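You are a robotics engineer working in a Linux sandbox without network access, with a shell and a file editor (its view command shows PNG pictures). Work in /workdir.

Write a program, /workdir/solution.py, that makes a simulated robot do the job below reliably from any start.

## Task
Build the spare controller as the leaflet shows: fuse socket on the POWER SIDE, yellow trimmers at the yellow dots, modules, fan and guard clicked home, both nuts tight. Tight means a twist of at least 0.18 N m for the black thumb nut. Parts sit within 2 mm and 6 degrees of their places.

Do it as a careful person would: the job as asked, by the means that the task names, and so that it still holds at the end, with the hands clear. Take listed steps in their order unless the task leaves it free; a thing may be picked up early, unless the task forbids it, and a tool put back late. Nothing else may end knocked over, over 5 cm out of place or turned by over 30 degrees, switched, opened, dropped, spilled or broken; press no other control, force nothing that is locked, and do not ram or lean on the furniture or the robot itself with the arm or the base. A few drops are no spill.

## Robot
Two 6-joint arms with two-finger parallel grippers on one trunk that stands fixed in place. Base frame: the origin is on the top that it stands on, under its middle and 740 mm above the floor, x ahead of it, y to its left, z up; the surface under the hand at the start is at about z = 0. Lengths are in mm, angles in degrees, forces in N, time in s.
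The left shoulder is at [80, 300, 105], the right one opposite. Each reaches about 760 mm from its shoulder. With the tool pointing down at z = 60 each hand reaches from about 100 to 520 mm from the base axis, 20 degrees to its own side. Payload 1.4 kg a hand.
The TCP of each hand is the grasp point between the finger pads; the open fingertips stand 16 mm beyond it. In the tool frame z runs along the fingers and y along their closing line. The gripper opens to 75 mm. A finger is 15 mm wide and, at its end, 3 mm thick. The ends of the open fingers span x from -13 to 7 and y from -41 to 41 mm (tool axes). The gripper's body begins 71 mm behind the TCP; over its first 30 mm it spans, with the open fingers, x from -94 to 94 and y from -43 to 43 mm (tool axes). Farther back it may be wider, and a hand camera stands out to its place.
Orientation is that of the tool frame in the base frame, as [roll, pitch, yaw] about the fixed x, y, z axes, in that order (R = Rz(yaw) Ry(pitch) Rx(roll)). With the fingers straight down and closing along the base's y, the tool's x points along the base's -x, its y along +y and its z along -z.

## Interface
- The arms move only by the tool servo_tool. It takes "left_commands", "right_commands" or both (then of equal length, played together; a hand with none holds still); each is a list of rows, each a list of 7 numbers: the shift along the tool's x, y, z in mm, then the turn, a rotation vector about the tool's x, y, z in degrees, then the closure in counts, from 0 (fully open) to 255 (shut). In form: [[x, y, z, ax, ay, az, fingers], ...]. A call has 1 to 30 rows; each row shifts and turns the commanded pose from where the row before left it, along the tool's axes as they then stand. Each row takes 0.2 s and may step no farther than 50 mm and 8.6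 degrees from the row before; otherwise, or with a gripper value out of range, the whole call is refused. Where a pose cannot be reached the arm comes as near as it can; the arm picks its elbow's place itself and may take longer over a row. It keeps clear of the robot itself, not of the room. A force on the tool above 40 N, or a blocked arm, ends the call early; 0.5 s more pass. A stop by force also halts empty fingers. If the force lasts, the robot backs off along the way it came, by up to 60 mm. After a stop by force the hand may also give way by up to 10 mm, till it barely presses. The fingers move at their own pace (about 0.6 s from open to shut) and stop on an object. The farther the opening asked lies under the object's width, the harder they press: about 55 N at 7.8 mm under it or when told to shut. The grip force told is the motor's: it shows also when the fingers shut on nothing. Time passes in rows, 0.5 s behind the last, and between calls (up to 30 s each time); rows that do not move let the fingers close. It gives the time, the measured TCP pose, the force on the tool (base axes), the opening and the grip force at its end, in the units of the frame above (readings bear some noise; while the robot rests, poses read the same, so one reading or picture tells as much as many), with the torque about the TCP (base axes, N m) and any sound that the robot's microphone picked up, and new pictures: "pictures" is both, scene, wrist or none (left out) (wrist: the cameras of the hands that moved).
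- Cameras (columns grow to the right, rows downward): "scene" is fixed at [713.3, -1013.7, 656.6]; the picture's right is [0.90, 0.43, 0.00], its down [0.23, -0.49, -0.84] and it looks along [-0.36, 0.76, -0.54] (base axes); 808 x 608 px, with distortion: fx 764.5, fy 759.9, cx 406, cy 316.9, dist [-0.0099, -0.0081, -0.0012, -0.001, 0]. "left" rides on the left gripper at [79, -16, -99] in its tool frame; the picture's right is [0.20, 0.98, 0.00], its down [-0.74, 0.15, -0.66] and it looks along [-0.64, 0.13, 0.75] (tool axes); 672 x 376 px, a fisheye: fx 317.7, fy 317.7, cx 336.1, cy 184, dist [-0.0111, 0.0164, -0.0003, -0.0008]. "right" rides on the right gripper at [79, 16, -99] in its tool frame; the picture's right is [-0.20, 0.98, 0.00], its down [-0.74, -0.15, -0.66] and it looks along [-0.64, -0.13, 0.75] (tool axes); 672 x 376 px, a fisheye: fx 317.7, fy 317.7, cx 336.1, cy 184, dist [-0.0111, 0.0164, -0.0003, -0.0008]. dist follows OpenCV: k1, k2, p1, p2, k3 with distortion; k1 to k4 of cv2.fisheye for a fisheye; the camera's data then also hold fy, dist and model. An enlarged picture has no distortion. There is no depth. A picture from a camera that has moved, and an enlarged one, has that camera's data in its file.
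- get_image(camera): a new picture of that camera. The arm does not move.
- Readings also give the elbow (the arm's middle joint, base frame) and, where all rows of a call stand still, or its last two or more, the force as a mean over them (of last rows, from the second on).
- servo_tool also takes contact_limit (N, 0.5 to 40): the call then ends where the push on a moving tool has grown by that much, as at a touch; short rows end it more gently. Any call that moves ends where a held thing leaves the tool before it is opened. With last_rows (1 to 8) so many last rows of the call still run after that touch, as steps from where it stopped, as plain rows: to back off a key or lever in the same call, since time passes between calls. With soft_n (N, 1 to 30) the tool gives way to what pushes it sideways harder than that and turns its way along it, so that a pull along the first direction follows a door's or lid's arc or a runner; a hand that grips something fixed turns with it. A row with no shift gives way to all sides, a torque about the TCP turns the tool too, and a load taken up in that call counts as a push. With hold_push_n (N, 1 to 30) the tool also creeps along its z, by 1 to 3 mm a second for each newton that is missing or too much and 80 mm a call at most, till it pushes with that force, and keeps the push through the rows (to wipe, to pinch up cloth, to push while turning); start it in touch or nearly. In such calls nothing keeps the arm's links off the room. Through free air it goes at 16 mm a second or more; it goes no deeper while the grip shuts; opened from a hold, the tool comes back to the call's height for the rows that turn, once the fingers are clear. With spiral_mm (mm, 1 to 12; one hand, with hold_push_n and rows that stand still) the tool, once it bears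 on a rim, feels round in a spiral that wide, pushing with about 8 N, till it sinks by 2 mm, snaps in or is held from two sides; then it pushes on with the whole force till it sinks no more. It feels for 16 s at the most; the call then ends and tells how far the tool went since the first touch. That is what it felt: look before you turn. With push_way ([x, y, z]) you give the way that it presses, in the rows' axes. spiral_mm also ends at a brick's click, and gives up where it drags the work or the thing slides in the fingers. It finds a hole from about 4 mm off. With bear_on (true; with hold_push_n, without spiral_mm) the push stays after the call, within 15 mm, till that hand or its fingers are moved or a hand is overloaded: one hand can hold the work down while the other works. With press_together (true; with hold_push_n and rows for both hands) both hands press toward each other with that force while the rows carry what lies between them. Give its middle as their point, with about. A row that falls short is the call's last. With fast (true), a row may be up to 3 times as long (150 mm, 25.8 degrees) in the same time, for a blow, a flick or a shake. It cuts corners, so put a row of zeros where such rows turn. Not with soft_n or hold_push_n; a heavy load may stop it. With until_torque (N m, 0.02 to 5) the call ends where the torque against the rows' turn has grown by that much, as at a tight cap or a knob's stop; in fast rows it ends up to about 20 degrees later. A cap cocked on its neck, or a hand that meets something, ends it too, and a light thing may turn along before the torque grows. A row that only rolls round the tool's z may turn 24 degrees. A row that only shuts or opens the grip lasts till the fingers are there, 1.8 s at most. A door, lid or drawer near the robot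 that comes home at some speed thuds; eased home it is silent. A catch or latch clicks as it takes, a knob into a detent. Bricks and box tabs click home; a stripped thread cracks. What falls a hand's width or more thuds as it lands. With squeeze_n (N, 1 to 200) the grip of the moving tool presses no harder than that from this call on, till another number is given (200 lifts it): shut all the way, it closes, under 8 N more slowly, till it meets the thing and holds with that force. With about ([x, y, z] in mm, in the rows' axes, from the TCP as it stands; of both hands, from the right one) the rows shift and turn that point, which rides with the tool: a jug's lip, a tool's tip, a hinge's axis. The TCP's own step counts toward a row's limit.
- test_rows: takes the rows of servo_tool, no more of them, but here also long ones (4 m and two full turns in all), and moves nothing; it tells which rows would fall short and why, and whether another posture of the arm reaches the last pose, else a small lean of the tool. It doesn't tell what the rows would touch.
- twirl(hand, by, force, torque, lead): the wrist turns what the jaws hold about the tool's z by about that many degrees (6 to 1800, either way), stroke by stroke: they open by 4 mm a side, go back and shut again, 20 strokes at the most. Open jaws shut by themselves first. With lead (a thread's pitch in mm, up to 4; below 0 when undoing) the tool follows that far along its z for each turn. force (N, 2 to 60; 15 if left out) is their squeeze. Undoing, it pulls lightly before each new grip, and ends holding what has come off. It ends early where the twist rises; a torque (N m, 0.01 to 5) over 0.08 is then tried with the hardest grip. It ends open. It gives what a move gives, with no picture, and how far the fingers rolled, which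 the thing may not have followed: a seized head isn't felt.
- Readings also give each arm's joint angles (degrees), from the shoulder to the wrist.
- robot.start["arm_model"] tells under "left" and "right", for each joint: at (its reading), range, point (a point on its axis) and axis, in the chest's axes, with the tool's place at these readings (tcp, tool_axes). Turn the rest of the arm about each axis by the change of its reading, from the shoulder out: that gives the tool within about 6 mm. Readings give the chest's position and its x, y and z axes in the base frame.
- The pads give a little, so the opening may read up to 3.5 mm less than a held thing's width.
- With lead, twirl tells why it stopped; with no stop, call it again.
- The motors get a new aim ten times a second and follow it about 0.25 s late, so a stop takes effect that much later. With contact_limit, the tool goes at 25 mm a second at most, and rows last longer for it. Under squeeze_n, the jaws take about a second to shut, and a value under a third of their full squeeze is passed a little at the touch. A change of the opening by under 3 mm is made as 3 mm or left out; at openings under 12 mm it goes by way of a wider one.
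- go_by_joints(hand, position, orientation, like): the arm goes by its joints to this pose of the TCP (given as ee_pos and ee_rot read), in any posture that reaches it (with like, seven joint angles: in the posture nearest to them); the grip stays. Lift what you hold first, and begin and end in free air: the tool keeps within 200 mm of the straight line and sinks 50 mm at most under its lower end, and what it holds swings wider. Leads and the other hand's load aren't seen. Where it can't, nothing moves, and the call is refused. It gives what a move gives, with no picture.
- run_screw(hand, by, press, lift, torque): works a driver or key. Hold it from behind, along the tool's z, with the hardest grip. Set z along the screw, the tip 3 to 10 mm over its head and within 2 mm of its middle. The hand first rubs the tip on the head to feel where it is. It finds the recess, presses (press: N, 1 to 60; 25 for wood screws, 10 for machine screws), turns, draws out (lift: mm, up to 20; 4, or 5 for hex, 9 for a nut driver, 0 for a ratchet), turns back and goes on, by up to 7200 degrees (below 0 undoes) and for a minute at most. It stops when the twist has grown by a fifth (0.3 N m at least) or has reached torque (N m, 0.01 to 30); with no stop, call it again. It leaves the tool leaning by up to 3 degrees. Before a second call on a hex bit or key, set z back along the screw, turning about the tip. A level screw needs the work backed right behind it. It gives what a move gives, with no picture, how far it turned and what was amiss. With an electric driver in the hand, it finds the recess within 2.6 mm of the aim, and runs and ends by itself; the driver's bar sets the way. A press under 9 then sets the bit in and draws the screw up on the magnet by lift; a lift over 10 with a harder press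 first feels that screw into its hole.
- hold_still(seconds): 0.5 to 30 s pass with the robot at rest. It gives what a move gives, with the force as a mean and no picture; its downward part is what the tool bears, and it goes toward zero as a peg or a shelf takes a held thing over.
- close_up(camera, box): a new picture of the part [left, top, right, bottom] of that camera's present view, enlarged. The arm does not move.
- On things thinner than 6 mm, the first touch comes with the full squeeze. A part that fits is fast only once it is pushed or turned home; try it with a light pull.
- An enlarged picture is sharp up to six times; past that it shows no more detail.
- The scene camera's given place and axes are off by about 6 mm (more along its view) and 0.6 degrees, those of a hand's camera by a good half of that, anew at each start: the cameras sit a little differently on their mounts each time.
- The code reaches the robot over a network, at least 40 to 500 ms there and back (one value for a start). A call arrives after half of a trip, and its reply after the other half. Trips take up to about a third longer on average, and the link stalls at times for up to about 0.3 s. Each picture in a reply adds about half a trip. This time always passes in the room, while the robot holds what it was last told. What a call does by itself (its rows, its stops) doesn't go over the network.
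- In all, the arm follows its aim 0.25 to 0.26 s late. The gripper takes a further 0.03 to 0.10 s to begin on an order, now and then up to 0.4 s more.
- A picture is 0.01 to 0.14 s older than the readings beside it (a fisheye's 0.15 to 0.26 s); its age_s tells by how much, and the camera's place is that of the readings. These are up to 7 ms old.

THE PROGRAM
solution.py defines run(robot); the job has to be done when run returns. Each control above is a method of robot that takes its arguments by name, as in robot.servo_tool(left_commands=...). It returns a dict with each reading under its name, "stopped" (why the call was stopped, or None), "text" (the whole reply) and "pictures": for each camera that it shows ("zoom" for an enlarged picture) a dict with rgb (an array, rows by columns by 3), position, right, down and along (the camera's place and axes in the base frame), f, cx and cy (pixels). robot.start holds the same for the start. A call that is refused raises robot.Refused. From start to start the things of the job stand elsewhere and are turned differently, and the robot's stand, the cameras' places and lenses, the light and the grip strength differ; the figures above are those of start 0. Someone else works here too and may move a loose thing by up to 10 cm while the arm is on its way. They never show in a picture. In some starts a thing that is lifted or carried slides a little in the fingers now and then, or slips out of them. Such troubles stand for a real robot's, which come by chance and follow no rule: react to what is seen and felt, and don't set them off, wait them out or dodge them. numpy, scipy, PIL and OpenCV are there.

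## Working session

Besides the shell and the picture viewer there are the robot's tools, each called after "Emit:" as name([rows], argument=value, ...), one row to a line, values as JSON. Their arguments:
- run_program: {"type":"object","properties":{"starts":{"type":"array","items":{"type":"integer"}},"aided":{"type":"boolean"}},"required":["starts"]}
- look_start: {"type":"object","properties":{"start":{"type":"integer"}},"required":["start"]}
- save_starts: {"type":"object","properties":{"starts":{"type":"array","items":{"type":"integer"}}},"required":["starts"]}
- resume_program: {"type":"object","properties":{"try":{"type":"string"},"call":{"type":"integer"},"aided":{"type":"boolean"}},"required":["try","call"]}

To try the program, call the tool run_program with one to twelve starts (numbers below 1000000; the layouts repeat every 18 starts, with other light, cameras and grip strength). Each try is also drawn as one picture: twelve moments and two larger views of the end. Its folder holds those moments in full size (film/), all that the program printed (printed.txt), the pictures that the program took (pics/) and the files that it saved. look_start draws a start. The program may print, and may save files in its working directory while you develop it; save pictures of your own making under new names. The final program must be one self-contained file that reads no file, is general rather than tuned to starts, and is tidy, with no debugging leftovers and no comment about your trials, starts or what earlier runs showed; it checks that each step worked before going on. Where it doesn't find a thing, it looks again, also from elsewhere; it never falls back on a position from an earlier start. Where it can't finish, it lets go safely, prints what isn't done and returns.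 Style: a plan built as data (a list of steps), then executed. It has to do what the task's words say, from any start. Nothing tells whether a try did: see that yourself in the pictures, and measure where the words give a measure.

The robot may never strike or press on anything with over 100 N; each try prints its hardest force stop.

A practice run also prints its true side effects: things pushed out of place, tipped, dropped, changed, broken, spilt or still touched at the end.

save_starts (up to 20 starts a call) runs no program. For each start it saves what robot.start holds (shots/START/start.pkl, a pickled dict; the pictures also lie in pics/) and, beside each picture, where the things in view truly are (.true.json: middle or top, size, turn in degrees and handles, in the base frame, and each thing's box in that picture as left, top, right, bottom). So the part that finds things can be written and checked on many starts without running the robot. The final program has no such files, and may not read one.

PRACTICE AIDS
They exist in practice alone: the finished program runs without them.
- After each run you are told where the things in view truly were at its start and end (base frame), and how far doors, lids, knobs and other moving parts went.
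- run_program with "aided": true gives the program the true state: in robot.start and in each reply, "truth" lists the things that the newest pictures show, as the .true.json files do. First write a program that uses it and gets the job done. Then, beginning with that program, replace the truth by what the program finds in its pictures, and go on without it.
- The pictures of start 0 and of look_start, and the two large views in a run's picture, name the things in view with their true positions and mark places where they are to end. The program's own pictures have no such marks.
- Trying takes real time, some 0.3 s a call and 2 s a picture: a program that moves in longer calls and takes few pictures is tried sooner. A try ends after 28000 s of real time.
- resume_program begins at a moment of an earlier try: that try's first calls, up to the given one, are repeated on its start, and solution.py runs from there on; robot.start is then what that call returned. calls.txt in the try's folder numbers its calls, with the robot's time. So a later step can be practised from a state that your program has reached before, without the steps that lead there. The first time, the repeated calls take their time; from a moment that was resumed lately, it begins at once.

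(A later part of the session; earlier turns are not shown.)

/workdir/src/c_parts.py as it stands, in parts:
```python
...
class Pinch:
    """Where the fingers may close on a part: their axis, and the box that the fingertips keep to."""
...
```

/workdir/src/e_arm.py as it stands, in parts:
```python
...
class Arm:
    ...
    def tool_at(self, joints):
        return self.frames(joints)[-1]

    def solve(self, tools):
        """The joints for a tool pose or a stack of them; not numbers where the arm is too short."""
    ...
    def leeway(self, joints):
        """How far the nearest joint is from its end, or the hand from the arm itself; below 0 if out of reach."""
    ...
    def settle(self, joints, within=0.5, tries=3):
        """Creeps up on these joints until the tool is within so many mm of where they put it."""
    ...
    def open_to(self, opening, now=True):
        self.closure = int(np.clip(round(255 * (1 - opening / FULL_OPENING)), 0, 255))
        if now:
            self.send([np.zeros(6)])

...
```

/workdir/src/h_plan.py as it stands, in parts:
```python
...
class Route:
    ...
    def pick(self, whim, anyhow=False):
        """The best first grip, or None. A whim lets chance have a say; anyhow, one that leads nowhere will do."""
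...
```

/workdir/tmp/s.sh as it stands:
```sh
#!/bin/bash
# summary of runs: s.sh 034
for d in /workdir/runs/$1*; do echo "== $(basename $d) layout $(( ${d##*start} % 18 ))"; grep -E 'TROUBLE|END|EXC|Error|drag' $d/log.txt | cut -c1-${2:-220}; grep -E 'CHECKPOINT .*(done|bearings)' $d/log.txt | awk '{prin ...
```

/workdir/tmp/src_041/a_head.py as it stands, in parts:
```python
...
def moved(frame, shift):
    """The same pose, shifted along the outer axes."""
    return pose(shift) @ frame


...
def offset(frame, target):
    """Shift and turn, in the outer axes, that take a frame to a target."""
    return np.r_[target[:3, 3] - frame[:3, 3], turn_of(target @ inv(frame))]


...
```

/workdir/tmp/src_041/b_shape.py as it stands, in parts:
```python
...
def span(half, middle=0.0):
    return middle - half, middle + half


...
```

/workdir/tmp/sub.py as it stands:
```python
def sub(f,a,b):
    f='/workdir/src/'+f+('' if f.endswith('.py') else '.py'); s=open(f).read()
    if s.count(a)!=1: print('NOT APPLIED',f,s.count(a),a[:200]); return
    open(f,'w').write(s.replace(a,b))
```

Emit:
run_program(starts=[28,29,31,32])

```text
start 28: the program ran to its end; ended at 1383 s after 752 calls; force stops 0; side effects: none; picture: runs/042_start28/film.png
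truly, at the start (base frame, mm): circuit board middle [306.0, 707.0, 15.0], turned 91.0 degrees; blue hood middle [472.0, 662.0, 23.0], turned -127.0 degrees; motor driver middle [218.0, 181.0, 8.0], turned -75.0 degrees; motor driver middle [559.0, 39.0, 8.0], turned 113.0 degrees; motor driver middle [277.0, 300.0, 12.0], turned 39.0 degrees; motor driver middle [401.0, 134.0, 8.0], turned 149.0 degrees; motor driver middle [195.0, 7.0, 8.0], turned 140.0 degrees; red fuse middle [230.0, 242.0, 4.0], turned -11.0 degrees; terminal block middle [406.0, 281.0, 7.0], turned 169.0 degrees; radio module middle [168.0, 101.0, 8.0], turned 58.0 degrees; black fan middle [436.0, 207.0, 10.0], turned 172.0 degrees; white fan guard middle [393.0, 34.0, 5.0], turned 98.0 degrees; black thumb nut middle [416.0, 496.0, 8.0], turned -156.0 degrees; black thumb nut middle [464.0, 320.0, 8.0], turned 21.0 degrees; o-shaped letter middle [430.0, -235.0, 9.0], turned -70.0 degrees; e-shaped letter middle [345.0, -235.0, 9.0], turned -115.0 degrees
truly, at the end (base frame, mm): circuit board middle [295.0, 349.0, 20.0], turned -90.0 degrees; blue hood middle [472.0, 662.0, 23.0], turned -127.0 degrees; motor driver middle [322.0, 349.0, 24.0], turned -90.0 degrees; motor driver middle [495.0, 2.0, 8.0], turned -139.0 degrees; motor driver middle [322.0, 401.0, 24.0], turned -90.0 degrees; motor driver middle [322.0, 375.0, 24.0], turned -90.0 degrees; motor driver middle [260.0, -57.0, 8.0], turned 108.0 degrees; red fuse middle [230.0, 242.0, 4.0], turned -11.0 degrees; terminal block middle [406.0, 281.0, 7.0], turned 169.0 degrees; radio module middle [168.0, 101.0, 8.0], turned 58.0 degrees; black fan middle [436.0, 207.0, 10.0], turned 172.0 degrees; white fan guard middle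 [393.0, 34.0, 5.0], turned 98.0 degrees; black thumb nut middle [416.0, 496.0, 8.0], turned -156.0 degrees; black thumb nut middle [464.0, 320.0, 8.0], turned 21.0 degrees
driver 2: the fingers missed the driver
driver 2: the fingers missed the driver
driver 3: the fingers missed the driver
driver 3: the fingers missed the driver
driver 3: the fingers missed the driver
driver 3: the fingers missed the driver
driver 3: the fingers missed the driver
driver 3: the fingers missed the driver
driver 3: the fingers missed the driver
driver 3: the fingers missed the driver
driver 3: the fingers missed the driver
driver 4: the fingers missed the driver
driver 4: the fingers missed the driver
driver 4: the fingers missed the driver
driver 4: the fingers missed the driver
driver 4: the fingers missed the driver
driver 4: the fingers missed the driver
driver 4: the fingers missed the driver
driver 4: the fingers missed the driver
driver 4: the fingers missed the driver
driver 4: the fingers missed the driver
Not done: driver 4, driver 5, radio, terminal block, fuse, hood, fan, guard, nut 1, nut 2

start 29: the program ran to its end; ended at 2585 s after 1205 calls; force stops 0; side effects: none; picture: runs/042_start29/film.png
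truly, at the start (base frame, mm): circuit board middle [138.0, 111.0, 10.0], turned 88.0 degrees; blue hood middle [385.0, 349.0, 23.0], turned -83.0 degrees; motor driver middle [463.0, -218.0, 8.0], turned -82.0 degrees; motor driver middle [234.0, -72.0, 8.0], turned 163.0 degrees; motor driver middle [149.0, -6.0, 8.0], turned -174.0 degrees; motor driver middle [460.0, -285.0, 8.0], turned 175.0 degrees; motor driver middle [103.0, -56.0, 8.0], turned -154.0 degrees; red fuse middle [361.0, -64.0, 4.0], turned 137.0 degrees; terminal block middle [475.0, -39.0, 7.0], turned -132.0 degrees; radio module middle [155.0, -110.0, 8.0], turned 161.0 degrees; black fan middle [436.0, -109.0, 10.0], turned 170.0 degrees; white fan guard middle [382.0, -337.0, 5.0], turned 111.0 degrees; black thumb nut middle [418.0, 102.0, 8.0], turned -90.0 degrees; black thumb nut middle [451.0, 23.0, 8.0], turned 155.0 degrees; t-shaped letter middle [345.0, -455.0, 9.0], turned 175.0 degrees; l-shaped letter middle [260.0, -455.0, 9.0], turned 80.0 degrees
truly, at the end (base frame, mm): circuit board middle [295.0, 50.0, 20.0], turned -90.0 degrees; blue hood middle [295.0, 51.0, 38.0], turned -90.0 degrees; red fuse middle [262.0, 96.0, 23.0], turned -90.0 degrees; terminal block middle [260.0, 50.0, 23.0], turned -90.0 degrees; black fan middle [295.0, 51.0, 61.0], turned 90.0 degrees; white fan guard middle [295.0, 51.0, 69.0], turned -180.0 degrees; black thumb nut middle [295.0, 118.0, 58.0], turned -47.0 degrees; black thumb nut middle [295.0, -18.0, 58.0], turned -39.0 degrees; orange cable clip middle [65.0, 695.0, 13.0], turned -90.0 degrees
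driver 1: the fingers missed the driver
driver 1: the fingers missed the driver
driver 1: the fingers missed the driver
driver 4: the fingers missed the driver
radio: the fingers missed the radio
The controller is built.

start 31: the program ran to its end; ended at 1956 s after 962 calls; force stops 0; side effects: none; picture: runs/042_start31/film.png
truly, at the start (base frame, mm): circuit board middle [163.0, -128.0, 10.0], turned -23.0 degrees; blue hood middle [286.0, 74.0, 23.0], turned 123.0 degrees; motor driver middle [262.0, -328.0, 8.0], turned 152.0 degrees; motor driver middle [462.0, -86.0, 8.0], turned -32.0 degrees; motor driver middle [408.0, -359.0, 8.0], turned -81.0 degrees; motor driver middle [397.0, -99.0, 8.0], turned 125.0 degrees; motor driver middle [290.0, -276.0, 8.0], turned 135.0 degrees; red fuse middle [488.0, -328.0, 19.0], turned -45.0 degrees; terminal block middle [493.0, -426.0, 7.0], turned 164.0 degrees; radio module middle [724.0, -370.0, 8.0], turned -13.0 degrees; black fan middle [590.0, -177.0, 10.0], turned -115.0 degrees; white fan guard middle [650.0, -296.0, 5.0], turned -22.0 degrees; black thumb nut middle [425.0, 36.0, 8.0], turned 66.0 degrees; black thumb nut middle [498.0, -166.0, 8.0], turned -4.0 degrees; leaflet middle [581.0, 73.0, 133.0], turned -45.0 degrees; l-shaped letter middle [718.0, -562.0, 9.0], turned 125.0 degrees
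truly, at the end (base frame, mm): circuit board middle [386.0, -180.0, 20.0], turned -45.0 degrees; blue hood middle [386.0, -180.0, 38.0], turned 135.0 degrees; motor driver middle [387.0, -143.0, 24.0], turned -45.0 degrees; motor driver middle [424.0, -180.0, 24.0], turned -45.0 degrees; motor driver middle [369.0, -124.0, 24.0], turned -45.0 degrees; radio module middle [396.0, -236.0, 23.0], turned 135.0 degrees; black fan middle [386.0, -180.0, 61.0], turned -135.0 degrees; white fan guard middle [386.0, -180.0, 69.0], turned 45.0 degrees; black thumb nut middle [337.0, -132.0, 58.0], turned -90.0 degrees; black thumb nut middle [433.0, -228.0, 58.0], turned 152.0 degrees; leaflet middle [-192.0, 558.0, 133.0], turned -45.0 degrees; blue motor plate middle [-211.0, 298.0, 6.0], turned -49.0 degrees; stepper motor middle [-123.0, 228.0, 36.0], turned 55.0 degrees
The controller is built.

start 32: the program ran to its end; ended at 2516 s after 1349 calls; force stops 1, the hardest at 40 N; side effects: none; picture: runs/042_start32/film.png
truly, at the start (base frame, mm): circuit board middle [103.0, -90.0, 17.0], turned -162.0 degrees; blue hood middle [260.0, 125.0, 23.0], turned -171.0 degrees; motor driver middle [362.0, -113.0, 8.0], turned -66.0 degrees; motor driver middle [501.0, -565.0, 8.0], turned -64.0 degrees; motor driver middle [403.0, -551.0, 8.0], turned -137.0 degrees; motor driver middle [448.0, -376.0, 8.0], turned -61.0 degrees; motor driver middle [694.0, -363.0, 8.0], turned -62.0 degrees; red fuse middle [273.0, -441.0, 4.0], turned -2.0 degrees; terminal block middle [542.0, -238.0, 7.0], turned -94.0 degrees; radio module middle [543.0, -650.0, 8.0], turned 176.0 degrees; black fan middle [621.0, -259.0, 10.0], turned 63.0 degrees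; white fan guard middle [725.0, -443.0, 5.0], turned 79.0 degrees; black thumb nut middle [486.0, -215.0, 8.0], turned 41.0 degrees; black thumb nut middle [494.0, -307.0, 8.0], turned 121.0 degrees; leaflet middle [611.0, -26.0, 133.0], turned -45.0 degrees
truly, at the end (base frame, mm): circuit board middle [385.0, -250.0, 20.0], turned -45.0 degrees; blue hood middle [384.0, -251.0, 38.0], turned 135.0 degrees; motor driver middle [368.0, -194.0, 24.0], turned -45.0 degrees; motor driver middle [404.0, -231.0, 24.0], turned -45.0 degrees; terminal block middle [360.0, -275.0, 23.0], turned 135.0 degrees; black fan middle [384.0, -251.0, 61.0], turned -135.0 degrees; white fan guard middle [384.0, -251.0, 69.0], turned 135.0 degrees; black thumb nut middle [337.0, -203.0, 58.0], turned 1.0 degrees; black thumb nut middle [433.0, -299.0, 58.0], turned 91.0 degrees; leaflet middle [-192.0, 487.0, 133.0], turned -45.0 degrees; blue motor plate middle [-211.0, 227.0, 6.0], turned -49.0 degrees
driver 3: the fingers missed the driver
driver 3: the fingers missed the driver
driver 4: the fingers missed the driver
driver 4: the fingers missed the driver
driver 4: the fingers missed the driver
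driver 5: the fingers missed the driver
driver 5: the fingers missed the driver
driver 5: the fingers missed the driver
driver 5: the fingers missed the driver
driver 5: the fingers missed the driver
radio: the fingers missed the radio
The controller is built.
```

```bash
cd /workdir; for d in runs/042*; do echo "== $d"; grep -v -E ' lag |spot |  >' $d/log.txt | grep -B4 -E 'TROUBLE.*fingers missed' | grep -E 'route|shut' | cut -c1-130 | paste - - | sed 's/  */ /g' | head -14; done
```

```text
== runs/042_start28
160 route driver left [ 2.7 8. 14.2 49. 466.2 96.8 8. ]	170 shut [20.5 14.2 0.3 0.8 0.4 0.1 0.2 0.1]
177 route driver left [ 2.9 8. 14.2 43. 392.4 129. 8. ]	184 shut [19.4 14.2 0.93 0.25 0.98 -0.03 -0.07 0.2 ]
264 route driver left [ 2.6 8. 14.2 47.7 462.1 99.4 8.4]	273 shut [19.4 14.2 -0.41 -0.61 0.38 0.08 0.17 -0.02]
280 route driver left [ 2.6 8. 14.2 49. 459.6 101.8 8. ]	290 shut [19.4 14.2 0.21 -0.1 0.47 0.05 0.05 0.01]
297 route driver left [ 3. 8. 14.2 49.1 457.1 104.2 8. ]	306 shut [19.4 14.2 -0.56 -0.18 -0.33 0.08 0.15 -0.14]
313 route driver left [ 3. 8. 14.2 49.1 454.7 105.5 8. ]	323 shut [19.2 14.2 -0.88 0.44 0.18 -0.05 -0.02 -0.17]
330 route driver left [ 2.9 8. 14.2 46.3 453.6 108.6 8.3]	340 shut [19.4 14.2 -0.98 0.81 -0.29 -0.11 -0.03 0.07]
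347 route driver left [ 2.7 8. 14.2 49.1 451.2 109.1 8. ]	357 shut [19.4 14.2 -0.49 0.34 -0.89 0.05 -0.07 -0.1 ]
364 route driver left [ 3.8 8. 14.2 49. 448.3 111.3 8. ]	372 shut [19.2 14.2 -0.48 0.52 -0.46 0.28 0.54 0.07]
379 route driver left [ 3.5 8. 14.2 49. 443.8 114.2 8. ]	387 shut [19.4 14.2 -0.37 0.37 0.38 0.16 0.19 0.04]
394 route driver left [ 3.9 8. 14.2 49.1 440.2 115.7 8. ]	402 shut [19.4 14.2 0.32 -0.51 0.37 -0.06 -0.15 -0.16]
462 route driver left [ 2.6 8. 14.2 49. 185.9 -0.4 8. ]	472 shut [20.5 14.2 0.4 -0.1 0.2 -0.1 -0.2 0.1]
480 route driver left [ 2.9 8. 14.2 49.1 188.9 3.2 8. ]	490 shut [20.8 14.2 -0.5 1. -0.1 0.2 0. -0. ]
497 route driver left [ 3. 8. 14.2 49.1 190.7 5.7 8. ]	507 shut [21. 14.2 0.4 0.6 0.3 0.1 -0.1 -0. ]
== runs/042_start29
79 route driver left [ 2.8 8. 14.2 43. 226.3 -74.8 8. ]	88 shut [19.4 14.2 -0.34 -0.09 -0.58 0.06 -0.03 0.1 ]
97 route driver left [ 3.4 8. 14.2 43.1 229.1 -69.7 8. ]	108 shut [19.4 14.2 0.17 -0.33 0.24 0.02 0.09 0.04]
117 route driver left [ 2.9 8. 14.2 43.1 229. -67.7 8. ]	129 shut [19.6 14.2 -0.28 0.52 0.23 0. -0.01 0.14]
429 route driver left [ 1. 8. 14.2 0.2 401.9 -47.7 12.1]	443 shut [19.4 14.2 0.48 -1.26 1.85 -0.16 -0.22 -0.11]
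539 route radio left [ 2.5 8. 18. 48. 148.1 -112.3 8. ]	553 shut [23.4 18. -0.3 -0.4 1.3 -0.1 0.1 0.1]
== runs/042_start31
== runs/042_start32
248 route driver right [ 2.4 8. 14.2 49. 416.5 -553.8 8. ]	258 shut [19.5 14.2 -0.31 -0.01 0.52 -0.03 0.12 0.16]
265 route driver right [3005.9 8.8 24.1 45. 711.1 -361.1 8. ]	274 shut [28.1 24.1 -0.4 0.1 -0.3 -0. -0. 0.1]
361 route driver right [ 2.4 8. 14.2 49. 415.8 -551.1 8. ]	371 shut [19.5 14.2 0.1 -0.18 0.45 -0.05 0.07 -0.07]
378 route driver right [ 2.7 8. 14.2 49. 413.2 -548.2 8. ]	388 shut [19.5 14.2 0.24 1.05 0.77 0.1 0.07 0.02]
395 route driver right [ 3.1 8. 14.2 47.9 410.2 -546.2 8.2]	405 shut [19.5 14.2 -0.27 0.39 0.8 -0.15 -0.1 0.05]
487 route driver right [ 2.4 8. 14.2 49.1 461. -487.6 8. ]	495 shut [19.5 14.2 -1.19 0.13 1.16 0.03 0.16 -0.03]
502 route driver right [ 2.4 8. 14.2 49.1 460. -486.1 8. ]	512 shut [19.5 14.2 -0.27 0.4 0.87 0.13 0.18 -0.13]
519 route driver right [ 2.5 8. 14.2 47.5 456.3 -484.2 8.3]	529 shut [19.5 14.2 1.51 -0.61 0.16 -0.19 -0.24 0.15]
536 route driver right [ 3.6 8. 14.2 47.7 454.1 -480.4 8.1]	546 shut [19.5 14.2 0.22 -0.63 0.94 -0.02 -0.08 0. ]
553 route driver right [ 2.7 8. 14.2 49. 451.5 -478.1 8. ]	560 shut [19.6 14.2 -0.15 -0.16 0.69 -0.06 -0.19 -0.01]
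666 shut [23.5 18. 0.3 -0.6 0.6 -0. -0. -0.1]	
```

```bash
cd /workdir; cat > tmp/st2.py <<'E'
import sys,re,glob,collections,numpy as np
np.set_printoptions(precision=1,suppress=True,linewidth=200)
D=collections.defaultdict(list)
arr=lambda l:np.array(l[l.index('[')+1:l.index(']')].split(),float)
for pat in sys.argv[1:]:
  for f in sorted(glob.glob(f'/workdir/runs/{pat}*/log.txt')):
    route=None
    for l in open(f):
        m=re.match(r'(\d+) (route|hold|shut|at grip|sight|TROUBLE) ?([a-z ]*)',l)
        if not m: continue
        if m[2]=='route': route=(m[3].rsplit(' ',3)[0].split()[0],arr(l)); 
        elif m[2]=='TROUBLE': route=None
        elif route and m[2]=='sight': s=arr(l)
        elif route and m[2]=='at grip': g=arr(l)
        elif route and m[2]=='hold':
            h=arr(l); t=np.radians(g[6])*(-1 if g[7]>0 else 1)
            fw=h[2]*np.sin(t)+h[0]*np.cos(t); dn=h[2]*np.cos(t)-h[0]*np.sin(t)
            D[route[0],'tilt' if g[6]>35 else 'vert' if g[6]<15 else 'mid'].append([fw,dn,h[4],s[2]]); route=None
for k,v in sorted(D.items()):
    v=np.array(v); print(k,len(v),'fw,down,pivot,sightz mean',v.mean(0),'sd',v.std(0),'min',v.min(0),'max',v.max(0))
E
python tmp/st2.py 041 040;echo; python tmp/st2.py 042
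```

```text
('board', 'mid') 1 fw,down,pivot,sightz mean [ 0.4 -0.2 -0.   1.8] sd [0. 0. 0. 0.] min [ 0.4 -0.2 -0.   1.8] max [ 0.4 -0.2 -0.   1.8]
('board', 'tilt') 1 fw,down,pivot,sightz mean [-0.3 -0.3 -0.4  2.5] sd [0. 0. 0. 0.] min [-0.3 -0.3 -0.4  2.5] max [-0.3 -0.3 -0.4  2.5]
('board', 'vert') 16 fw,down,pivot,sightz mean [-0.3  0.1  0.1 -0.1] sd [0.5 0.3 0.2 1.3] min [-1.2 -0.5 -0.2 -3.1] max [0.5 0.6 0.4 1.6]
('driver', 'mid') 12 fw,down,pivot,sightz mean [-0.5  0.4  2.2 -0.2] sd [0.8 1.3 5.2 2.4] min [-1.6 -2.5 -3.5 -5.2] max [ 0.9  2.2 18.2  4.8]
('driver', 'tilt') 53 fw,down,pivot,sightz mean [-0.1  0.4  0.4  0.4] sd [1.2 1.4 2.5 1.9] min [-2.3 -4.6 -2.2 -4.2] max [3.9 4.  8.3 5.4]
('driver', 'vert') 76 fw,down,pivot,sightz mean [-0.2  0.3 -0.  -0.4] sd [0.7 0.8 0.5 1.7] min [-3.1 -1.2 -2.2 -4.6] max [1.4 2.  1.7 3.3]
('fan', 'mid') 1 fw,down,pivot,sightz mean [ 1.9  0.8  1.1 -1.2] sd [0. 0. 0. 0.] min [ 1.9  0.8  1.1 -1.2] max [ 1.9  0.8  1.1 -1.2]
('fan', 'tilt') 3 fw,down,pivot,sightz mean [0.  3.7 0.4 3.6] sd [1.4 3.6 0.4 0.9] min [-1.9 -0.6 -0.2  2.8] max [1.5 8.3 0.8 4.8]
('fan', 'vert') 10 fw,down,pivot,sightz mean [ 0.2 -0.2 -0.1 -0.4] sd [1.2 0.5 0.1 1.2] min [-2.  -1.2 -0.3 -3.2] max [2.5 0.3 0.1 1.1]
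('fuse', 'mid') 12 fw,down,pivot,sightz mean [0.2 0.7 2.5 0.6] sd [1.1 2.2 8.3 3.4] min [-1.7 -1.4 -3.3 -6.5] max [ 2.1  7.4 27.1  6. ]
('fuse', 'tilt') 10 fw,down,pivot,sightz mean [-0.8 -0.5 -0.6  1.4] sd [1.  2.1 0.8 1.9] min [-2.8 -3.7 -2.  -2. ] max [0.6 2.2 0.7 5. ]
('fuse', 'vert') 23 fw,down,pivot,sightz mean [-0.3 -0.3  0.9 -0.9] sd [0.8 1.7 6.2 3.5] min [ -2.   -3.4 -20.8  -5.8] max [ 1.   4.4 15.1  9.1]
('guard', 'tilt') 7 fw,down,pivot,sightz mean [-2.   4.8 -0.1  3.1] sd [2.4 4.9 0.2 1.2] min [-6.7 -0.6 -0.3  1.6] max [ 0.7 14.3  0.2  5.4]
('guard', 'vert') 8 fw,down,pivot,sightz mean [ 0.3  0.1 -0.1 -0.3] sd [0.6 0.7 0.1 1.6] min [-0.6 -1.5 -0.3 -3.5] max [1.6 0.8 0.1 1.9]
('hood', 'tilt') 4 fw,down,pivot,sightz mean [-0.3 -1.1  0.1  3.8] sd [1.9 1.2 0.3 2.5] min [-2.8 -2.8 -0.2  1.9] max [2.6 0.2 0.5 8.1]
('hood', 'vert') 9 fw,down,pivot,sightz mean [-0.3  0.2  0.   1.1] sd [0.6 0.4 0.1 1.5] min [-1.3 -0.4 -0.1 -1.9] max [0.5 0.6 0.1 3.3]
('nut', 'mid') 1 fw,down,pivot,sightz mean [ 0.8 -0.8  0.3  5.7] sd [0. 0. 0. 0.] min [ 0.8 -0.8  0.3  5.7] max [ 0.8 -0.8  0.3  5.7]
('nut', 'vert') 19 fw,down,pivot,sightz mean [-0.1 -0.5 -0.   1.8] sd [1.1 1.  0.2 1.3] min [-2.1 -2.3 -0.5 -2.2] max [2.  1.6 0.4 4.1]
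('radio', 'mid') 9 fw,down,pivot,sightz mean [-0.  -0.1 -1.1 -0. ] sd [0.8 1.  5.3 3.6] min [ -1.4  -1.2 -15.9  -7.4] max [1.2 1.7 2.4 4.4]
('radio', 'tilt') 9 fw,down,pivot,sightz mean [-0.2  0.5  2.4  2.3] sd [1.9 2.5 3.3 1.6] min [-3.2 -3.9 -3.5 -0.2] max [3.5 4.3 8.4 5. ]
('radio', 'vert') 13 fw,down,pivot,sightz mean [-0.6  0.  -0.1  0.8] sd [0.9 1.3 0.7 1.3] min [-2.  -2.2 -1.1 -1.8] max [1.  1.8 1.  3.9]
('terminal', 'mid') 3 fw,down,pivot,sightz mean [0.3 0.  0.4 1.1] sd [0.6 0.5 0.5 1. ] min [-0.3 -0.4 -0.3  0.2] max [1.1 0.7 0.9 2.5]
('terminal', 'tilt') 12 fw,down,pivot,sightz mean [ 0.2 -0.3 -0.4  1.2] sd [0.8 1.2 0.8 1.7] min [-1.1 -3.  -1.9 -3.1] max [1.9 1.7 1.8 3.4]
('terminal', 'vert') 13 fw,down,pivot,sightz mean [-0.6  1.   0.3  1. ] sd [0.6 1.  0.9 1.2] min [-1.3 -1.2 -2.2 -1.5] max [0.8 2.8 1.1 3.1]

('board', 'vert') 5 fw,down,pivot,sightz mean [0.2 0.2 0.1 0.2] sd [0.7 0.2 0.1 1. ] min [-0.7  0.  -0.1 -1.5] max [1.5 0.6 0.2 1.2]
('driver', 'mid') 9 fw,down,pivot,sightz mean [-0.1  0.2  1.1  0.5] sd [0.7 1.6 1.8 2.1] min [-1.1 -2.4 -0.9 -4.4] max [1.4 2.6 5.3 3. ]
('driver', 'tilt') 17 fw,down,pivot,sightz mean [-0.4  0.3  0.2  0.3] sd [0.8 2.  1.6 1.5] min [-2.  -3.1 -1.3 -3.7] max [0.8 5.7 5.5 2.9]
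('driver', 'vert') 30 fw,down,pivot,sightz mean [-0.2  0.6  0.1 -0.6] sd [0.8 0.6 0.5 1.7] min [-1.5 -0.4 -1.3 -6. ] max [1.9 2.5 1.5 2.6]
('fan', 'mid') 1 fw,down,pivot,sightz mean [-0.1 -1.2  0.  -0.2] sd [0. 0. 0. 0.] min [-0.1 -1.2  0.  -0.2] max [-0.1 -1.2  0.  -0.2]
('fan', 'tilt') 1 fw,down,pivot,sightz mean [ 0.1 -0.1  0.   1.4] sd [0. 0. 0. 0.] min [ 0.1 -0.1 -0.   1.4] max [ 0.1 -0.1 -0.   1.4]
('fan', 'vert') 7 fw,down,pivot,sightz mean [-0.3 -0.  -0.1 -0.8] sd [0.2 0.6 0.1 1. ] min [-0.8 -1.2 -0.2 -2.9] max [0.1 0.4 0.1 0.7]
('fuse', 'mid') 2 fw,down,pivot,sightz mean [ 0.2  0.4  0.9 -1.4] sd [1.6 0.5 2.9 4.1] min [-1.4 -0.1 -2.  -5.5] max [1.8 0.9 3.8 2.7]
('fuse', 'tilt') 1 fw,down,pivot,sightz mean [-0.5  0.3  0.9  0.1] sd [0. 0. 0. 0.] min [-0.5  0.3  0.9  0.1] max [-0.5  0.3  0.9  0.1]
('fuse', 'vert') 3 fw,down,pivot,sightz mean [-1.4  1.3  1.8 -1.3] sd [0.6 1.1 1.2 1.7] min [-2.2 -0.   0.1 -3.3] max [-0.7  2.8  2.9  0.9]
('guard', 'tilt') 2 fw,down,pivot,sightz mean [0.5 2.9 0.2 2.5] sd [0.2 2.7 0.3 1.8] min [ 0.3  0.3 -0.1  0.7] max [0.6 5.6 0.5 4.2]
('guard', 'vert') 3 fw,down,pivot,sightz mean [ 0.1  0.5  0.1 -0.7] sd [0.2 0.2 0.1 1.4] min [-0.1  0.2 -0.  -2.5] max [0.3 0.7 0.2 0.8]
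('hood', 'mid') 1 fw,down,pivot,sightz mean [ 0.2 -1.6  0.1 -0.7] sd [0. 0. 0. 0.] min [ 0.2 -1.6  0.1 -0.7] max [ 0.2 -1.6  0.1 -0.7]
('hood', 'vert') 2 fw,down,pivot,sightz mean [-0.1  0.1  0.1  1.1] sd [0.1 0.  0.1 2.1] min [-0.2  0.1 -0.  -1. ] max [0.  0.1 0.1 3.2]
('nut', 'vert') 7 fw,down,pivot,sightz mean [-0.2 -0.5 -0.1  1.8] sd [1.1 0.8 0.2 1.1] min [-2.2 -1.6 -0.3 -0.1] max [0.9 0.9 0.2 3.6]
('radio', 'tilt') 5 fw,down,pivot,sightz mean [-0.8  0.2 -1.   1.5] sd [0.8 1.5 1.6 1.8] min [-1.6 -2.6 -3.4 -1.1] max [0.7 1.5 1.4 4.2]
('radio', 'vert') 3 fw,down,pivot,sightz mean [-0.2  0.5  0.3  0.8] sd [0.1 0.8 0.3 1. ] min [-0.3 -0.6 -0.2 -0.7] max [-0.2  1.3  0.6  1.6]
('terminal', 'mid') 1 fw,down,pivot,sightz mean [0.4 0.2 0.1 1.5] sd [0. 0. 0. 0.] min [0.4 0.2 0.1 1.5] max [0.4 0.2 0.1 1.5]
('terminal', 'tilt') 3 fw,down,pivot,sightz mean [ 0.9  0.6  0.7 -0.6] sd [0.8 1.1 0.9 1.5] min [-0.1 -0.9 -0.6 -2.3] max [1.6 1.6 1.5 1.3]
('terminal', 'vert') 4 fw,down,pivot,sightz mean [-0.5  1.5  0.9  0.2] sd [1.1 0.5 0.2 1.9] min [-1.3  0.6  0.7 -3.1] max [1.3 2.  1.2 1.7]
```

```bash
cd /workdir; cat > tmp/e6.py <<'E'
from sub import sub
sub('c_parts','Pinch(1, span(4.5), span(7.1, 3), (16.5, 27))','Pinch(1, span(4.5), span(7.1, 3), (18, 28.5))')
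sub('c_parts','Pinch(0, span(7), span(5.5, 3), (13, 24))','Pinch(0, span(7), span(5.5, 3), (14, 24.5))')
sub('k_handle','''        arm.open_to(0)
        DEV("shut", data=np.r_[arm.opening, width, offset(arm.tool, arm.tool_at(joints))])
''','''        arm.open_to(0)
        DEV("shut", data=np.r_[arm.opening, width, offset(arm.tool, arm.tool_at(joints))])
        higher = arm.solve(moved(arm.tool, 2.5 * (arm.tool @ inv(pick.grip.pose))[:3, 2]))
        if arm.opening > width + 2 and arm.leeway(higher) > 0:      # the fingers caught on a wider ledge below
            arm.open_to(arm.opening + 6)
            arm.settle(higher, 1.0, 2)
            arm.open_to(0)
            DEV("shut again", data=np.r_[arm.opening, width, offset(arm.tool, arm.tool_at(joints))])
''')
sub('h_plan','''        values = values + whim * self.random.uniform(size=(2, len(self.grips) // 10)).repeat(10, 1)
''','''        for run in (10, 360 // GRIP_STEP):
            values = values + whim * self.random.uniform(size=(2, len(self.grips) // run)).repeat(run, 1)
''')
E
cd tmp; python e6.py; cd ..; tmp/s.sh 042 160 | grep -v 'fingers missed'; grep -h 'other ' runs/042*/log.txt | cut -c1-100; grep -h -E 'passed its limit' runs/042*/log.txt | cut -c1-120
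```

```text
== 042_start28 layout 10
752 END  maxrss 500 MB wall 1553 cpu 439
32:bearings 84:board 137:driver1 261:driver2 459:driver3 
== 042_start29 layout 11
1205 END  maxrss 510 MB wall 2665 cpu 575
33:bearings 76:board 207:driver1 284:driver2 356:driver3 483:driver4 536:driver5 611:radio 664:terminalblock 735:fuse 776:hood 856:fan 903:guard 1078:nut1 1199:nut2 
== 042_start31 layout 13
377 drag radio right  [ -36.    19.4    0.    46.6  721.7 -383.1    8. ]
384 dragged  [-34.3  18.4 -14.9  -0.   -0.4   0.1 -36.   19.4   0.    4.3   0.3  -0.1]
962 END  maxrss 632 MB wall 2339 cpu 482
31:bearings 85:board 154:driver1 225:driver2 275:driver3 323:driver4 374:driver5 455:radio 524:terminalblock 555:fuse 601:hood 650:fan 709:guard 828:nut1 956:nut2 
== 042_start32 layout 14
281 drag driver right  [ -44.7   49.2    0.    44.2  709.8 -364.2    8. ]
288 dragged  [-40.5  47.2  -7.3  -0.2  -1.1  -0.5 -44.7  49.2   0.    3.2  -0.4   0.4]
982 drag guard right  [ -64.2   68.3    0.    54.   741.1 -444.2    4.9]
989 dragged  [-63.5  67.3 -11.9   0.   -0.3   0.2 -64.2  68.3   0.    2.   -1.   -0.5]
999 drag guard right  [ -36.3   23.7    0.    40.8  716.2 -421.     4.9]
1006 dragged  [-28.7  19.3  -1.2  -0.3  -2.6  -0.2 -36.3  23.7   0.    2.6  -1.5   0.1]
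1349 END  maxrss 535 MB wall 2748 cpu 638
32:bearings 106:board 177:driver1 245:driver2 358:driver3 462:driver4 632:driver5 721:radio 788:terminalblock 836:fuse 885:hood 979:fan 1057:guard 1217:nut1 1343:nut2 
281 other driver 0.71x0.94/1.00 0.73x0.95/1.00 [-1.79  1.37  0.61  0.09  0.15 -0.06]
659 other radio 0.72x0.53/1.00 0.72x0.53/1.00 [-0.04 -2.74  1.95  0.22 -0.24  0.41]
676 other radio 0.74x0.51/1.00 0.71x0.53/1.00 [-0.97  1.91  2.83  0.25 -0.23  1.  ]
593    >  servo_tool stopped in row 1 (right hand): the force on the tool passed its limit at 40 N (the readings are fro
```

```bash
cd /workdir; ls; cat solution.py; wc -l src/*.py; cat tmp/s.sh; cat dev/build.py
```

```text
dev
pics
runs
shots
solution.py
src
start0
tmp
import sys; sys.path.insert(0,'/workdir/dev')
import lib
def run(robot):
    lib.run(lib.Counted(robot))
    lib.DEV('END',data=f'maxrss {__import__("resource").getrusage(0).ru_maxrss//1024} MB wall {lib.time.time()-lib.T0:.0f} cpu {lib.time.process_time():.0f}')
    85 src/a_head.py
   147 src/b_shape.py
   149 src/c_parts.py
   390 src/d_view.py
   280 src/e_arm.py
   181 src/f_bench.py
    32 src/g_calibration.py
   263 src/h_plan.py
    82 src/i_move.py
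   205 src/j_look.py
   135 src/k_handle.py
   222 src/l_fit.py
   142 src/m_job.py
  2313 total
#!/bin/bash
# summary of runs: s.sh 034
for d in /workdir/runs/$1*; do echo "== $(basename $d) layout $(( ${d##*start} % 18 ))"; grep -E 'TROUBLE|END|EXC|Error|drag' $d/log.txt | cut -c1-${2:-220}; grep -E 'CHECKPOINT .*(done|bearings)' $d/log.txt | awk '{printf "%s:%s%s ", $1,$3,($4=="done"||$3=="bearings")?"":$4}'; echo; done
"""joins src/*.py into one file without the dev hooks"""
import glob,ast,sys,re
src=''.join(open(f).read() for f in sorted(glob.glob('/workdir/src/*.py')))
out='\n'.join(l for l in src.split('\n') if not re.match(r'\s*(DEV|checkpoint)\(',l))
ast.parse(out)
assert 'DEV' not in out and 'LAST' not in out
open(sys.argv[1] if len(sys.argv)>1 else '/workdir/solution.py','w').write(out)
print(len(out.split('\n')),'lines; long:',[i+1 for i,l in enumerate(out.split('\n')) if len(l)>120])
```

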